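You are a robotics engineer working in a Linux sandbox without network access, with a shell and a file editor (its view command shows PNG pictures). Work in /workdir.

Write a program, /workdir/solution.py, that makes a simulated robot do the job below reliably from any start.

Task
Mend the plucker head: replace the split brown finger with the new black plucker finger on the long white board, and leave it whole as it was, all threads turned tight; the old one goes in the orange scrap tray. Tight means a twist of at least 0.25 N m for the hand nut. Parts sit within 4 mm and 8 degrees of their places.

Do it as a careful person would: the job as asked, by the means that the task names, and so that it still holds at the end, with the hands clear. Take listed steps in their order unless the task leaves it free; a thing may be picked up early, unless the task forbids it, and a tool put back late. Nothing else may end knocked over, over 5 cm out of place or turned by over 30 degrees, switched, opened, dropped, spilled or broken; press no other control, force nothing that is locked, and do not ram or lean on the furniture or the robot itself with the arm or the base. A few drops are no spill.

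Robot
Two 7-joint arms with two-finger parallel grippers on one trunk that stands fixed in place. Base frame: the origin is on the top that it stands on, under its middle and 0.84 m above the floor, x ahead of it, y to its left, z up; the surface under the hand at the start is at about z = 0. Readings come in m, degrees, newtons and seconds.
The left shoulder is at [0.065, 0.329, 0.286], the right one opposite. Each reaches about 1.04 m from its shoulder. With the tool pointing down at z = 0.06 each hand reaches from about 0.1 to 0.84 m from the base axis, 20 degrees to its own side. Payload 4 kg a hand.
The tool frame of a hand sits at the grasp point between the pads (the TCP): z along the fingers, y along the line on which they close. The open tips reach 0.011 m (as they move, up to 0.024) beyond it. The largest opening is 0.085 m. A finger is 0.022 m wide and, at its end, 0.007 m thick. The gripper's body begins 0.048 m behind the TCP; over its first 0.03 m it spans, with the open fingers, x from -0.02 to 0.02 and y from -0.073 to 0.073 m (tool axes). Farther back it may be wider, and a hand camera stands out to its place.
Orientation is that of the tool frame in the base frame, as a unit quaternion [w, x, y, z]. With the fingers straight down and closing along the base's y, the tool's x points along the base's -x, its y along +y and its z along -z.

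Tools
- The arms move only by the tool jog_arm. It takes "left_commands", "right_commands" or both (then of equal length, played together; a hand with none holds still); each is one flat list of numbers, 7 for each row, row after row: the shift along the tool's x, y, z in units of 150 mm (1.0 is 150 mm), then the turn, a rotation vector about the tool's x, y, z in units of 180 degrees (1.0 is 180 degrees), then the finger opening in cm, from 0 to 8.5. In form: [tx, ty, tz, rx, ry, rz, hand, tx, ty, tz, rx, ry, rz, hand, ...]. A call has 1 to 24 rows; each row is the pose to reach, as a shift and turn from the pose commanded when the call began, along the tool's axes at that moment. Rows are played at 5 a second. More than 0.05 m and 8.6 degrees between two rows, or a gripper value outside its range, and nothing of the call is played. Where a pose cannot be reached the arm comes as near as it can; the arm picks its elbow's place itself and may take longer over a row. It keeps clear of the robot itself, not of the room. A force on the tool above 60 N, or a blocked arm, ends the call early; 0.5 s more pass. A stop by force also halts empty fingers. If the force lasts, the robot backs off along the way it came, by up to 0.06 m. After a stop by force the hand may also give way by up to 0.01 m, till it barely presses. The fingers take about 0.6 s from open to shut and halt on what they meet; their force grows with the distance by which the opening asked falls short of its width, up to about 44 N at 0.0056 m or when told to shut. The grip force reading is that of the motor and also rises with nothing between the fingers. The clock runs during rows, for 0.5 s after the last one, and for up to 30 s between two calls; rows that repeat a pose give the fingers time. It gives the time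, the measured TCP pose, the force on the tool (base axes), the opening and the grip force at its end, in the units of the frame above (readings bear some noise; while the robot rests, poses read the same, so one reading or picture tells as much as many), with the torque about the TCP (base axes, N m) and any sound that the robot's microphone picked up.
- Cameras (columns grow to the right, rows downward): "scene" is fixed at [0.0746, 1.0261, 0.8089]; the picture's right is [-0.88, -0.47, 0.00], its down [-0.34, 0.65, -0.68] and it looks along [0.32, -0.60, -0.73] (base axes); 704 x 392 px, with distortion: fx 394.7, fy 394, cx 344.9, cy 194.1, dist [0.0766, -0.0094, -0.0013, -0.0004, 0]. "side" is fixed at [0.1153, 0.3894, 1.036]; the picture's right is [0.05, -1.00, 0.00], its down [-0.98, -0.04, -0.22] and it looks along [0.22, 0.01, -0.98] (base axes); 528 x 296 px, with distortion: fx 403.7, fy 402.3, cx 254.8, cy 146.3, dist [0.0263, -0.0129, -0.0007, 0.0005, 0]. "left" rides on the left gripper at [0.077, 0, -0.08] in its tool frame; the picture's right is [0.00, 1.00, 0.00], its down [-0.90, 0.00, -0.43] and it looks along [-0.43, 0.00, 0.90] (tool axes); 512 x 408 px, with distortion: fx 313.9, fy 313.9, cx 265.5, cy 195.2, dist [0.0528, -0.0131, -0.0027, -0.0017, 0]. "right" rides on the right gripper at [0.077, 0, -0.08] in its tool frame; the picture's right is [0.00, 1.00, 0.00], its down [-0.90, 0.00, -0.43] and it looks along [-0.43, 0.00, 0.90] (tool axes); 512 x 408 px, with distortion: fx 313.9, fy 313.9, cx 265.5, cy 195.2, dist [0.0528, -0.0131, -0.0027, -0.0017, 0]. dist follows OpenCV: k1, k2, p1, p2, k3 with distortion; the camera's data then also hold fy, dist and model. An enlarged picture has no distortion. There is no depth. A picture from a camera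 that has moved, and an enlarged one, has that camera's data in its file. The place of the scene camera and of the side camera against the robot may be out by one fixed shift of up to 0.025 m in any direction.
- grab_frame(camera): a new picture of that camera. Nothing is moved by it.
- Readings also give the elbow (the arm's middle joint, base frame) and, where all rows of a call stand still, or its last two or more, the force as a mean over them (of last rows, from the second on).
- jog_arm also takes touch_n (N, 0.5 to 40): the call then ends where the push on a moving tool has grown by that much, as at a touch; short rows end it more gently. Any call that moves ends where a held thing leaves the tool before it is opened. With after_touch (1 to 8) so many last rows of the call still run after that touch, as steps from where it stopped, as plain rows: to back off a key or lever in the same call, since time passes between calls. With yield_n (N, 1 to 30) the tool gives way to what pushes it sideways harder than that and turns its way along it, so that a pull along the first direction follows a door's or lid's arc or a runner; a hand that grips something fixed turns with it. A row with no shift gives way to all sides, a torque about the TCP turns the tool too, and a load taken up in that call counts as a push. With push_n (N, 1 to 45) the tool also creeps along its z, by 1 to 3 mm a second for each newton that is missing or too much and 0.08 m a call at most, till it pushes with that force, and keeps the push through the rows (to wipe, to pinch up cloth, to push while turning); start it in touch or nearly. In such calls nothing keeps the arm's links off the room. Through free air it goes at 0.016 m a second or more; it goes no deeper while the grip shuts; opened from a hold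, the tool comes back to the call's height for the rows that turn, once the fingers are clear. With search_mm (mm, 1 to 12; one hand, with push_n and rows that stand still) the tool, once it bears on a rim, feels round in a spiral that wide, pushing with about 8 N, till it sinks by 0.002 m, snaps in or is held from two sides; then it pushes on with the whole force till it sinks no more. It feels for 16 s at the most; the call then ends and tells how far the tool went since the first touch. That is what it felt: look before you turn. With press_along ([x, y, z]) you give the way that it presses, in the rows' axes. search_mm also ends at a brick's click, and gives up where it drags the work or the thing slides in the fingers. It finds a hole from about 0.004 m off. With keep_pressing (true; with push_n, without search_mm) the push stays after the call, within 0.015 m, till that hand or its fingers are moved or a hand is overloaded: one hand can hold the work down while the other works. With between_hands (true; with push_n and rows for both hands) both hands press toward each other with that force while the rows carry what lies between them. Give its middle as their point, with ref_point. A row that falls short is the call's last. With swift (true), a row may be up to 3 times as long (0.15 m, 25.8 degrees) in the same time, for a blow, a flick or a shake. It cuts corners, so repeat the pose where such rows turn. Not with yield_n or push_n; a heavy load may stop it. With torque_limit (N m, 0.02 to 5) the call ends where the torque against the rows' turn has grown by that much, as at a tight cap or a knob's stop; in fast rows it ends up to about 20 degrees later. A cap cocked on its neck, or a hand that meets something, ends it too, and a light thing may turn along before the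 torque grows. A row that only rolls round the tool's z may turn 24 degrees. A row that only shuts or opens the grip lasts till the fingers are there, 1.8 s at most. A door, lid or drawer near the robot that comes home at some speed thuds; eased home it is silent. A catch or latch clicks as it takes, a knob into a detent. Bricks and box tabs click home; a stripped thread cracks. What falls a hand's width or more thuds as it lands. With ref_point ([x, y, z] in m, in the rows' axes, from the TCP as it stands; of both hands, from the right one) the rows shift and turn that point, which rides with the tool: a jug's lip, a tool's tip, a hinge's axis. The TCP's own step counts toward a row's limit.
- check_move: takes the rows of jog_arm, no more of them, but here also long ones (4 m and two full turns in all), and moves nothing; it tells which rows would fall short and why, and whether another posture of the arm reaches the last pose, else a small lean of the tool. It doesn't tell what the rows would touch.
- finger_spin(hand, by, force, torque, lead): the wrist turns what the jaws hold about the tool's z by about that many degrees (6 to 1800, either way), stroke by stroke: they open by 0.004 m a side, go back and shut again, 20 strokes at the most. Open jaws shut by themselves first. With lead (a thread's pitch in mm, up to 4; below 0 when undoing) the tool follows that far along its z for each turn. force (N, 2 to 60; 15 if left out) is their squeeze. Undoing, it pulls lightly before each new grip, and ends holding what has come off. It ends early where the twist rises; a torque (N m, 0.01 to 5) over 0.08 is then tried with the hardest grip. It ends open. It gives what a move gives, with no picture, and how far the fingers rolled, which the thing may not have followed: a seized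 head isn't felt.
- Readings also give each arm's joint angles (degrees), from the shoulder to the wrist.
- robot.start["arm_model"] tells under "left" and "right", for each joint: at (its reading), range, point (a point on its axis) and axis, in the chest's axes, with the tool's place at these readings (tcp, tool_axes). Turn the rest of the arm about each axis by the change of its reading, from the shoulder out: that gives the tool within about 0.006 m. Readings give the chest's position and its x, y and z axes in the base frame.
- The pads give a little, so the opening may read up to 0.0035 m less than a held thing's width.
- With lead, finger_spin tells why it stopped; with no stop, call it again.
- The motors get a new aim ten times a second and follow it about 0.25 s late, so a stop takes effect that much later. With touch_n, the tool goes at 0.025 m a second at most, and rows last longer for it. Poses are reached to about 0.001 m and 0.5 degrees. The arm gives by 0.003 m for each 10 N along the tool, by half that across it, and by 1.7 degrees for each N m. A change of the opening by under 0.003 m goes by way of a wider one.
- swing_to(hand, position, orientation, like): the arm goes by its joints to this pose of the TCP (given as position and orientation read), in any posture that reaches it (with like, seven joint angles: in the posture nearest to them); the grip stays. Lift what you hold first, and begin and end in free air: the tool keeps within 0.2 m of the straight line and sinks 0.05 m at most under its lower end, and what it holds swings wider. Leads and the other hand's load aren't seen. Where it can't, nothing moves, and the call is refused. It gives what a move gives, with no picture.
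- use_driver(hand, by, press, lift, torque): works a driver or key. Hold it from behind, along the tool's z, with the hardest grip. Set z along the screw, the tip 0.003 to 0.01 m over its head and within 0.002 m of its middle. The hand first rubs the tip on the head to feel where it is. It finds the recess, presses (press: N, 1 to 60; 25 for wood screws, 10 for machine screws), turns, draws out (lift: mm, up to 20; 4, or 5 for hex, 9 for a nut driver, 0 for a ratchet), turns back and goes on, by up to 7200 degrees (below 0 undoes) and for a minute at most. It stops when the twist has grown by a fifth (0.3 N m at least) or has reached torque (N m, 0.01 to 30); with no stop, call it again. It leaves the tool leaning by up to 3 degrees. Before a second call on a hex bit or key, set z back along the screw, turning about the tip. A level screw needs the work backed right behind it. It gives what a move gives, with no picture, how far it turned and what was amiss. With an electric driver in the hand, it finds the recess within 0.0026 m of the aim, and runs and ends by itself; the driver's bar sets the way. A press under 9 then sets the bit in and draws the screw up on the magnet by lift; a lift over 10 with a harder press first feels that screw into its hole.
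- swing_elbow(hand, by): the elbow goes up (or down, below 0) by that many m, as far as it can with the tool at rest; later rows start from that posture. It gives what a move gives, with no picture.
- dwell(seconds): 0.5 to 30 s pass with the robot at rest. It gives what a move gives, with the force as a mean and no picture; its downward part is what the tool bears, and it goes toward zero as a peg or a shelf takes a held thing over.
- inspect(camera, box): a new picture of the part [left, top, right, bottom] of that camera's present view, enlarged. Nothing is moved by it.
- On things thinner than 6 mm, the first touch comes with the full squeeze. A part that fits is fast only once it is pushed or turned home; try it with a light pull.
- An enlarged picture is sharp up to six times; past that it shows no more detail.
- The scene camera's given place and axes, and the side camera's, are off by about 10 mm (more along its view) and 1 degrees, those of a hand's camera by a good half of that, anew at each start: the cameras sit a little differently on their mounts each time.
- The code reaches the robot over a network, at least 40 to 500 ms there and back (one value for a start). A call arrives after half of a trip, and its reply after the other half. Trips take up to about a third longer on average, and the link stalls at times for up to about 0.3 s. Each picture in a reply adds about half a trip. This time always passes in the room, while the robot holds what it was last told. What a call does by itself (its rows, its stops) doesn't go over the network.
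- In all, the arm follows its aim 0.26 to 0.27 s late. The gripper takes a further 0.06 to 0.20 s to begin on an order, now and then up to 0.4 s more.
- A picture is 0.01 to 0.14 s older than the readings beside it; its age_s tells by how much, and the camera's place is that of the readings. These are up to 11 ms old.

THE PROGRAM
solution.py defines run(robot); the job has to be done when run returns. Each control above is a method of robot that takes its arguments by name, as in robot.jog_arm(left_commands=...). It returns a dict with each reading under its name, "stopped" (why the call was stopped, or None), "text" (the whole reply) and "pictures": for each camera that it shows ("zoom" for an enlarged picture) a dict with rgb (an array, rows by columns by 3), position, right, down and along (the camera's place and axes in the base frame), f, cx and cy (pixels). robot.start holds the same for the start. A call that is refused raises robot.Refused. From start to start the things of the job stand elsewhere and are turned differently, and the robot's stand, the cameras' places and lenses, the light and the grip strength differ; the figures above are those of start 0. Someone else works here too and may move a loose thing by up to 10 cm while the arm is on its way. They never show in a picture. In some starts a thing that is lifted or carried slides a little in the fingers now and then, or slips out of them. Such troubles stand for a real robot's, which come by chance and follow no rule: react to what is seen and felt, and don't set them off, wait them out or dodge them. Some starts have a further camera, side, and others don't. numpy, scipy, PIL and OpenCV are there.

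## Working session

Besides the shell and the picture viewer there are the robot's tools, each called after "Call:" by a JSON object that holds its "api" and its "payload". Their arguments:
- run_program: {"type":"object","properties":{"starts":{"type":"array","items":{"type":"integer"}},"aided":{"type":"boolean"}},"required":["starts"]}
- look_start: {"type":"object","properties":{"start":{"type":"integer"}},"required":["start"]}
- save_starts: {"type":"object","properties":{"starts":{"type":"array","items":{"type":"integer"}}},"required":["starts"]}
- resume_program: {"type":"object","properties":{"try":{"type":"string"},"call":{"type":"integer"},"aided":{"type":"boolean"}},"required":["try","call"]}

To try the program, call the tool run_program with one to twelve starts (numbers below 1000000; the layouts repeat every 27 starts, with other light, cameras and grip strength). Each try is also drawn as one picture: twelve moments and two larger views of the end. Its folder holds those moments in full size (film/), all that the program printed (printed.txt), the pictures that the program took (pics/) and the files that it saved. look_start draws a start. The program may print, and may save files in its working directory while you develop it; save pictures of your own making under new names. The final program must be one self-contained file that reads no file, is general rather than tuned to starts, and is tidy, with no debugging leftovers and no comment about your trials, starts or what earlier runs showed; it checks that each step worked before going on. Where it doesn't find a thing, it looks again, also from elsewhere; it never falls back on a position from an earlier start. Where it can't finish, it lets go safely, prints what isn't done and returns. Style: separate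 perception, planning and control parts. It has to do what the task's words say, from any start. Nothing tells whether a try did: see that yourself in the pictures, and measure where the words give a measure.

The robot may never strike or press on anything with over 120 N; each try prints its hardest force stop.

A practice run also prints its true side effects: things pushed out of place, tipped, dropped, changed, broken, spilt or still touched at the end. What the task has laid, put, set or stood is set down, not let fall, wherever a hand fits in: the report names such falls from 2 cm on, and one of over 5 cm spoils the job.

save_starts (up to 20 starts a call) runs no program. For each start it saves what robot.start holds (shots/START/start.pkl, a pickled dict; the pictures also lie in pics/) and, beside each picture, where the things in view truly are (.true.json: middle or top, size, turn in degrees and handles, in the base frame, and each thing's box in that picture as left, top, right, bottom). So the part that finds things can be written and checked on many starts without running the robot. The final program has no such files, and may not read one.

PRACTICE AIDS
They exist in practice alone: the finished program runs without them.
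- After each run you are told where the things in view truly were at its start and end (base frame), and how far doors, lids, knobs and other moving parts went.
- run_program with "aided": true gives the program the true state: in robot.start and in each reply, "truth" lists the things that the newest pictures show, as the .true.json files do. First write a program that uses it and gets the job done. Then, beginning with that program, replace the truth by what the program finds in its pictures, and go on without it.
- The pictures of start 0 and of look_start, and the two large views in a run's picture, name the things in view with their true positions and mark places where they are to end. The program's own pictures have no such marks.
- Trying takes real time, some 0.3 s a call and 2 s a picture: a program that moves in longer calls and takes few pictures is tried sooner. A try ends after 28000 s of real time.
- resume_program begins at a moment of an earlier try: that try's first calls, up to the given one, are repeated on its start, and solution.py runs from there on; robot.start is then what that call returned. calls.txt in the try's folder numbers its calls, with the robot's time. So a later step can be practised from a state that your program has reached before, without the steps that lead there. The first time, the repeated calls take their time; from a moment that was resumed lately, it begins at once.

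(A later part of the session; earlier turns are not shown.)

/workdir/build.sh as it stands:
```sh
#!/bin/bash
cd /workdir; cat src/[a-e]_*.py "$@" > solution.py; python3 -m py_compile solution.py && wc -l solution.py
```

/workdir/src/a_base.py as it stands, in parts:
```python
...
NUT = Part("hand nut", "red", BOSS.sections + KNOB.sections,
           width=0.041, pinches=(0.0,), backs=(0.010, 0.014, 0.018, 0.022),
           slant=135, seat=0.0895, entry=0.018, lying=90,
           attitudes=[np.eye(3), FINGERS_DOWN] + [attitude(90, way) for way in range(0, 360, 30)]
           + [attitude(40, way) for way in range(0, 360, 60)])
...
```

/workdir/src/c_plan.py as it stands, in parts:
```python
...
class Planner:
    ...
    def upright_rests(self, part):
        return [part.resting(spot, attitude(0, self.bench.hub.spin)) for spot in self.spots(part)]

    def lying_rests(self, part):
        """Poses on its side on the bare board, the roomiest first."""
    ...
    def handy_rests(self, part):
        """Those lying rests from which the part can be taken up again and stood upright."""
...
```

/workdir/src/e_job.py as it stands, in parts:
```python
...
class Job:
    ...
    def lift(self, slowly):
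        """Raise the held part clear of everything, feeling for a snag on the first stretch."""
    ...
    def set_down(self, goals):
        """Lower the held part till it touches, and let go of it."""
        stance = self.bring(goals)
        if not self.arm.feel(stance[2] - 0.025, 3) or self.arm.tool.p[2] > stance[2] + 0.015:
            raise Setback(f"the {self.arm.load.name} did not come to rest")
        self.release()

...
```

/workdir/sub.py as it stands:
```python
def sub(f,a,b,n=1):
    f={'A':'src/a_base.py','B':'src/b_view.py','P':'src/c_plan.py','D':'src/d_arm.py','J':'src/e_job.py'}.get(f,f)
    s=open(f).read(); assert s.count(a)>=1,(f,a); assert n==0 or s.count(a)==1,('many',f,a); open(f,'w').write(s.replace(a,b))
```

```bash
cd /workdir; cat fake.py
```

```text
"""Kinematic stand-in for the robot, for logic tests. exec after dev.py."""
import copy
TRAY_SIZE=np.array([0.164,0.124])
COL={'blue':(60,90,150),'red':(170,55,50),'black':(28,28,30),'brown':(95,70,45),'steel':(150,150,152),'finger':(28,28,30)}
def inside(shape,pose,pts,slack=0.0):
    q=pose.inverse().apply(pts); out=np.zeros(len(q),bool)
    for c in shape.copies:
        r=np.hypot(q[:,0]-c[0],q[:,1]-c[1])
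        for z0,r0,z1,r1 in shape.sections:
            out|=(q[:,2]>z0+slack)&(q[:,2]<z1-slack)&(r<np.interp(q[:,2],[z0,z1],[r0,r1])-slack)
    r=np.hypot(q[:,0],q[:,1]); rs=np.min([np.hypot(q[:,0]-s[0],q[:,1]-s[1]) for s in SOCKETS],0)
    if shape is PLATE: out&=(rs>0.0115)&(r>0.009)
    if shape is NUT: out&=r>0.009
    if shape is HUB: out&=~((rs<0.0105)&(q[:,2]>0.0148))
    return out
def dense(shape):
    P=[]
    for c in shape.copies:
        for z0,r0,z1,r1 in shape.sections:
            for f in np.linspace(0,1,4): P.append(circle(r0+(r1-r0)*f,z0+(z1-z0)*f,c,12 if r0<0.05 else 32))
    return np.vstack(P)
import mujoco
def geoms(shape):
    g=[]
    def cyl(z0,z1,r,c=(0,0)): g.append(f'<geom type="cylinder" size="{r} {(z1-z0)/2}" pos="{c[0]} {c[1]} {(z0+z1)/2}"/>')
    def box(z0,z1,r0,r1,a,w): 
        p=heading(a)*(r0+r1)/2; g.append(f'<geom type="box" size="{(r1-r0)/2} {w/2} {(z1-z0)/2}" pos="{p[0]} {p[1]} {(z0+z1)/2}" euler="0 0 {a}"/>')
    def ring(z0,z1,r0,r1,n):
        for k in range(n): box(z0,z1,r0,r1*np.cos(np.pi/n),360*k/n,2*r1*np.sin(np.pi/n))
    if shape is PLATE:
        ring(-.02,-.016,.0785,.092,32); ring(-.02,-.016,.012,.0585,16); ring(-.02,.02,.008,.017,10)
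        for k in range(8): box(-.02,-.016,.052,.082,22.5+45*k,.029)
    elif shape is HUB:
        cyl(0,.015,.095); cyl(.015,.029,.058); ring(.015,.029,.078,.095,32); cyl(.029,.093,.006)
        for k in range(1,16): box(.015,.029,.055,.08,22.5*k,.033)
    else:
        for c in shape.copies:
            for z0,r0,z1,r1 in shape.sections:
                if r0==r1: cyl(z0,z1,r0,c)
                else:
                    zs=np.linspace(z0,z1,5)
                    for a,b in zip(zs[:-1],zs[1:]): cyl(a,b,np.interp((a+b)/2,[z0,z1],[r0,r1]),c)
    return ''.join(g)
def xmlpose(p):
    x,y,z,w=Rotation.from_matrix(p.R).as_quat(); return f'pos="{p.p[0]} {p.p[1]} {p.p[2]}" quat="{w} {x} {y} {z}"'
def fall(part,pose,statics,tray,vel=np.zeros(6)):
    b=''.join(f'<body {xmlpose(q)}>{geoms(p)}</body>' for p,q in statics if p is not part)
    b+=f'<body {xmlpose(tray)}><geom type="box" size=".082 .062 .002" pos="0 0 .002"/>'+''.join(f'<geom type="box" size=".002 .062 .017" pos="{k*.08} 0 .017"/><geom type="box" size=".082 .002 .017" pos="0 {k*.06} .017"/>' for k in (-1,1))+'</body>'
    m=mujoco.MjModel.from_xml_string(f"""<mujoco><option timestep="0.001" cone="elliptic"/><default><geom friction="0.6 0.005 0.0003" condim="6" solref="0.005 1" density="1100"/></default><worldbody>
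    <geom type="plane" size="3 3 .1"/><geom type="box" size=".15 .44 .007" pos=".33 .47 .007"/><geom type="box" size=".01 .19 .15" pos=".52 .41 .15"/><geom type="cylinder" size=".06 .15" pos=".065 .329 .15"/>
    <geom type="cylinder" size=".012 .006" pos=".37 .17 .02"/>{b}<body {xmlpose(pose)}><freejoint/>{geoms(part)}</body></worldbody></mujoco>""")
    d=mujoco.MjData(m); d.qvel[:]=vel; mujoco.mj_step(m,d,2500); w,x,y,z=d.qpos[3:]
    return Pose(d.qpos[:3].copy(),Rotation.from_quat([x,y,z,w]).as_matrix())
class Fake:
    class Refused(Exception): pass
    def __init__(s,start=0,spare=None,hook=None,verbose=False):
        d=pickle.load(open(f'/workdir/shots/{start}/start.pkl','rb')); s.start=d; s.hook=hook; s.verbose=verbose
        s.rng=np.random.default_rng(start)
        d['pictures']['left']['dist']=np.zeros(5)
        s.model=ArmModel(d,'left'); s.joints=np.array(d['left_joint angles']); s.tool=s.model.forward(s.joints)[0]
        w,x,y,z=d['left_orientation']; t0=Pose(np.array(d['left_position']),Rotation.from_quat([x,y,z,w]).as_matrix())
        s.cam=Camera(d['pictures']['left'],t0); s.cam.mount=s.cam.mount.nudged(np.r_[s.rng.normal(0,.003,3),s.rng.normal(0,.3,3)])
        s.w=0.085; s.t=0; s.right={k:v for k,v in d.items() if k.startswith('right')}
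        s.vel=np.zeros(3); s.world=Bench(hub=Pose(np.array([.37,.33,.014]),attitude(0,157.5)),tray=Pose(np.array([.34,.77,.014]),attitude(0,90)))
        s.world.parts={p:s.world.seat(p) for p in (OLD,PLATE,NUT)}; s.world.parts[NEW]=spare or Pose(np.array([.299,.186,.049]))
        s.held=None; s.grip=None; s.turns=6.0; s.warn=[]; s.pics=0; s.calls=0; s.ring=fingers_in(range(1,8),False)
        s.D={p:dense(p) for p in (OLD,NEW,NUT,PLATE,HUB,s.ring)}; s.last=None
    def note(s,m):
        if m not in s.warn: s.warn.append(m); print('   !!',round(s.t),m,s.tool.p)
    def ground(s,pts):
        h=np.where((pts[:,0]>.18)&(pts[:,0]<.48)&(pts[:,1]>.03)&(pts[:,1]<.91),.014,0.)
        q=np.abs(s.world.tray.inverse().apply(pts)[:,:2])-TRAY_SIZE/2; m=q.max(1)
        return np.where(m<-0.004,.018,np.where(m<0,.048,h))
    riders={}
    def shed(s):
        r,s.riders=s.riders,{}
        for p in r: s.world.parts[p]=fall(p,s.world.parts[p].nudged(np.r_[0,0,.001,0,0,0]),s.statics(),s.world.tray)
    def statics(s): return [(p,q) for p,q in s.world.parts.items() if p is not s.held and p not in s.riders]+[(HUB,s.world.hub),(s.ring,s.world.hub)]
    def contact(s,tool):
        hp=tool.apply(hand_points(s.w))
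        if (hp[:,2]<s.ground(hp)).any(): return 'hand-ground'
        for p,q in s.statics():
            if inside(p,q,hp,0.0003).any(): return 'hand-'+p.name
        if s.held:
            pose=tool@s.grip; pts=pose.apply(s.D[s.held])
            if s.held is NUT and s.turns>0 and abs(pose.p[2]-s.world.parts[NUT].p[2])>0.0005: return 'thread'
            if s.held is NUT and s.turns<=0 and level_distance(pose.p,s.world.hub.p)<0.003 and 0.09<pose.p[2]<0.1123: return 'thread start'
            if (pts[:,2]<s.ground(pts)-0.0003).any(): return 'part-ground'
            for p,q in s.statics():
                if inside(p,q,pts,0.0004).any() or inside(s.held,pose,q.apply(s.D[p]),0.0004).any(): return 'part-'+p.name
        return None
    def reading(s,stopped=None):
        x,y,z,w=Rotation.from_matrix(s.tool.R).as_quat(); s.calls+=1
        return {**s.right,'t':s.t,'stopped':stopped,'left_position':s.tool.p.round(4).tolist(),'left_orientation':[w,x,y,z],'left_gripper_width':s.w,'left_joint angles':s.joints.tolist(),'left_ft_force':[0,0,0]}
    def ik(s,goal):
        j=s.joints
        for _ in range(3):
            tool,points,axes=s.model.forward(j); sl=np.hstack([np.cross(axes,tool.p-points),axes])
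            e=np.r_[goal.p-tool.p,cv2.Rodrigues(goal.R@tool.R.T)[0].ravel()]
            j=j+np.degrees(sl@np.linalg.solve(sl.T@sl+1e-4*np.eye(6),e))
            j=np.clip(j,*s.model.range.T)
        return j
    def set_jaws(s,w):
        if s.held and w>s.held.width+0.001:
            p=s.held; pose=s.world.parts[p]; s.held=None
            if p is NUT and s.turns>0: pass
            elif p in (NEW,OLD,PLATE) and s.world.fitted(p): s.world.parts[p]=s.world.seat(p)
            else:
                s.world.parts[p]=new=fall(p,pose,s.statics(),s.world.tray)
                if np.linalg.norm(new.p-pose.p)>0.004: print('   settles from',pose.p*1000,round(pose.tilt),'to',new.p*1000,round(new.tilt))
            s.shed()
        if not s.held and w<s.w:
            for p,q in s.world.parts.items():
                g=s.tool.inverse()@q; c=min((g.apply(z*UP) for z in p.pinches),key=lambda c:np.hypot(c[0],c[2]-0.015))
                if w<p.width<=s.w+1e-4 and abs(c[0])<0.012 and abs(c[1])<s.w/2-p.width/2+0.002 and -0.01<c[2]<0.028:
                    if abs(c[1])>0.003: s.note(f'grasp off by {c[1]:.4f}')
                    g.p[1]=0; s.held,s.grip=p,g
                    if p is PLATE: s.riders={o:s.tool.inverse()@oq for o,oq in s.world.parts.items() if o is not p and s.world.lies_on(o,PLATE) and not (o is not NUT and s.world.fitted(o)) and not (o is NUT and s.turns>0)}
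                    break
        s.w=s.held.width if s.held else w
    def drop(s,pose=None,vel=np.zeros(3)):
        p=s.held; s.held=None; s.w=0.0
        s.world.parts[p]=pose=pose or fall(p,s.world.parts[p],s.statics(),s.world.tray,np.r_[vel+s.rng.normal(0,.03,3),s.rng.normal(0,2 if p is not PLATE else .3,3)])
        s.shed(); print('   -- dropped',p.name,pose.p*1000,round(pose.tilt))
    def jog_arm(s,left_commands=None,right_commands=None,**o):
        if right_commands is not None:
            r=np.array(right_commands).reshape(-1,7)[-1]; s.right['right_position']=(np.array(s.right['right_position'])+np.diag([-1,1,-1])@r[:3]*.15).tolist(); return s.reading()
        rows=np.array(left_commands).reshape(-1,7); assert 1<=len(rows)<=24
        prev=np.zeros(7)
        for r in rows:
            if np.linalg.norm(r[:3]-prev[:3])*.15>0.05 or np.linalg.norm(rotation_vector(rotation(r[3:6]*180)@rotation(prev[3:6]*180).T))>8.6 or not 0<=r[6]<=8.5: raise s.Refused(f'row too long {r} {prev}')
            prev=r
        base=s.tool; prev=np.zeros(7); s.t+=0.7; s.set_jaws(rows[0,6]/100); before=s.contact(s.tool)
        for r in rows:
            s.t+=0.2; n=max(1,int(np.ceil(np.linalg.norm(r[:3]-prev[:3])*.15/(0.0006 if 'touch_n' in o else 0.012))))
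            for f in np.linspace(0,1,n+1)[1:]:
                x=prev+(r-prev)*f; goal=base@Pose(x[:3]*.15,rotation(x[3:6]*180))
                j=s.ik(goal); tool=s.model.forward(j)[0]; c=s.contact(tool)
                if c and c!=before and not ('push_n' in o):
                    if 'touch_n' in o:
                        if s.verbose: print('   touch',c,s.tool.p)
                        return s.reading('the force on the tool changed by as much as was asked')
                    s.note('hit '+c)
                if s.held is NUT and 'push_n' in o and level_distance(s.world.parts[NUT].p,s.world.hub.p)<0.003 and s.world.parts[NUT].tilt<8:
                    s.turns+=max(0,rotation_vector(s.tool.R.T@tool.R)[2])/360
                s.vel=(tool.p-s.tool.p)*n/0.2*(0.2 if 'touch_n' in o else 1); s.joints,s.tool=j,tool
                if s.model.forward(j)[1][3,0]>0.37: s.note('elbow')
                wr=s.model.wrist(tool)
                if wr[0]>(0.385 if wr[1]<0.5 else 0.356): s.note('shelf')
                if s.held and not (s.held is NUT and s.turns>0): s.world.parts[s.held]=s.tool@s.grip
                for rd,g in s.riders.items(): s.world.parts[rd]=s.tool@g
                if s.hook and s.hook(s): return s.reading('the held thing left the tool')
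            prev=r
        return s.reading()
    def swing_to(s,hand,position,orientation,like):
        s.joints=np.array(like); s.tool=s.model.forward(s.joints)[0]; s.t+=4
        if s.held: s.world.parts[s.held]=s.tool@s.grip
        return s.reading()
    def swing_elbow(s,hand,by): return s.reading()
    def finger_spin(s,hand,by,lead,force,torque=None):
        if not s.held: s.set_jaws(0)
        if s.held is not NUT: s.w=0.02; return s.reading('the grip shut on nothing')
        s.t+=60; new=np.clip(s.turns+np.sign(by)*2.1,0,6); dz=-(new-s.turns)*.0015; s.turns=new
        for k in range(10):
            s.joints=s.ik(Pose(s.tool.p+UP*dz/10,rotation(UP*np.sign(by)*-0.1*(170-abs(s.joints[6])*0-np.sign(by)*s.joints[6]))@s.tool.R)); s.tool=s.model.forward(s.joints)[0]
        s.world.parts[NUT]=Pose(s.world.seat(NUT).p+UP*(6-new)*.0015,(s.tool@s.grip).R); s.grip=s.tool.inverse()@s.world.parts[NUT]
        if new==0: return s.reading('it has come off its thread and is still held')
        s.held=None; s.w=0.062
        return s.reading('the twist at the wrist rose to the torque asked for' if new==6 else None)
    def grab_frame(s,camera):
        s.pics+=1; s.t+=0.3
        v=View.__new__(View); v.camera=s.cam; v.eye=s.tool@s.cam.mount
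        im=np.full((816,1024,3),82,np.uint8)
        def fill(pts,col,tgt=im):
            if (((pts-v.eye.p)@v.eye.R)[:,2]>0.012).all(): cv2.fillConvexPoly(tgt,np.round((v.outline(pts)*2+0.5)*8).astype(np.int32),col,cv2.LINE_8,3)
        for y in np.arange(.03,.90,.04): fill(np.array([(a,b,.014) for a in (.18,.48) for b in (y,y+.04)]),(200,200,200))
        fill(s.world.tray.apply([(a*.082,b*.062,z) for a in(-1,1) for b in(-1,1) for z in (0,.034)]),(205,100,48))
        fill(circle(.012,.02,(.37,.17)),(120,120,120))
        fill(circle(.09,0,(.62,.3),48),COL['blue']); fill(circle(.02,0,(.62,.3)),COL['red'])
        items=[]
        for p,q in list(s.world.parts.items())+[(HUB,s.world.hub),(s.ring,s.world.hub)]:
            for c in p.copies:
                for z0,r0,z1,r1 in p.sections:
                    zs=np.linspace(z0,z1,max(2,int((z1-z0)/.004)+1)) if r0<.05 else [z0,z1]
                    for a,b in zip(zs[:-1],zs[1:]):
                        pts=q.apply(np.vstack([circle(np.interp(z,[z0,z1],[r0,r1]),z,c,48 if r0>.05 else 20) for z in (a,b)]))
                        items.append((pts[:,2].mean(),pts,(170,140,70) if p is NUT and r0<.01 else COL[p.colour],[q.apply(h) for h in p.holes] if r0>.05 else []))
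            if p is NUT:
                for e in (-1,1):
                    z=.0075 if e>0 else -.0145
                    if e*q.axis@(v.eye.p-q.apply(z*UP))>0: items.append((q.p[2]+.0152,q.apply(circle(.004 if e>0 else .009,z)),(170,140,70),[]))
        for pc in jaw_pieces(s.w)[:2]: items.append((1,s.tool.apply(pc),(30,30,30),[]))
        for _,pts,col,holes in sorted(items,key=lambda i:i[0]):
            if holes:
                m=np.zeros(im.shape[:2],np.uint8); fill(pts,1,m)
                for h in holes: fill(h,0,m)
                im[m>0]=col
            else: fill(pts,col)
        im=cv2.resize(im,(512,408),interpolation=cv2.INTER_AREA); s.last=im
        return {'pictures':{'left':{'rgb':im}}}
    def verdict(s):
        w=s.world; return dict(ok=bool((np.abs(w.tray.inverse().apply(w.parts[OLD].p))<[.08,.06,.045]).all() and w.fitted(NEW) and w.fitted(PLATE) and w.fitted(NUT) and s.turns==6),t=round(s.t),calls=s.calls,pics=s.pics,warn=s.warn)
```

```bash
cd /workdir; python3 - <<'E'
from sub import sub
sub('J','''        part = self.arm.load
        if part:
            try:
                self.lift(0.008)
                self.set_down(self.planner.upright_rests(part) + self.planner.lying_rests(part))''','''        part, planner = self.arm.load, self.planner
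        if part:
            try:
                self.lift(0.008)
                self.set_down(planner.upright_rests(part) + planner.handy_rests(part) + planner.lying_rests(part))''')
E
cat > tmp/exp3.py <<'E'
_next0 = next_step
def next_step(bench):
    step = _next0(bench)
    if step and step[0] is NUT: raise Enough
    return step
E
cat tmp/f3.py; python3 tmp/f3.py 11 18 0 2>&1 | tail -30; ./build.sh suffix.py tmp/exp3.py
```

```text
exec(open('dev.py').read()); exec(open('fake.py').read())
MOST_STEPS=12
L={0:(.299,.186),1:(.477,.182),3:(.414,.153),5:(.429,.091),7:(.229,.341),9:(.286,.132),14:(.451,.205),17:(.455,.112),19:(.417,.468),20:(.247,.202),22:(.218,.397),25:(.219,.318),26:(.273,.454),11:(.537,.167),18:(.538,.183)}
for k in map(int,sys.argv[1:]):
    sp=NEW.resting(np.r_[L[k],0],attitude(98,0)) if k in (11,18) else Pose(np.r_[L[k],.049])
    print('-----',k); t=time.time(); r=Fake(k,sp); run(r); print(r.verdict(),round(time.time()-t))
Putting the finger plate aside.
Putting the split finger in its place.
   settles from [339.78 769.05  44.61] 55 to [326.89 762.56  28.59] 98
Putting the new finger in its place.
Putting the finger plate in its place.
Putting the hand nut in its place.
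The plucker head is mended.
{'ok': True, 't': 901, 'calls': 258, 'pics': 103, 'warn': []} 57
----- 18
Putting the new finger aside.
Putting the new finger aside.
Putting the hand nut aside.
Putting the finger plate aside.
Putting the split finger in its place.
   settles from [339.79 768.58  44.58] 55 to [326.92 762.13  28.59] 98
Putting the new finger in its place.
Putting the finger plate in its place.
Putting the hand nut in its place.
The plucker head is mended.
{'ok': True, 't': 897, 'calls': 256, 'pics': 103, 'warn': []} 47
----- 0
Putting the hand nut aside.
Putting the finger plate aside.
Putting the split finger in its place.
   settles from [339.68 769.61  44.54] 55 to [326.99 762.83  28.59] 98
Putting the new finger in its place.
Putting the finger plate in its place.
Putting the hand nut in its place.
The plucker head is mended.
{'ok': True, 't': 765, 'calls': 197, 'pics': 77, 'warn': []} 25
1727 solution.py
```

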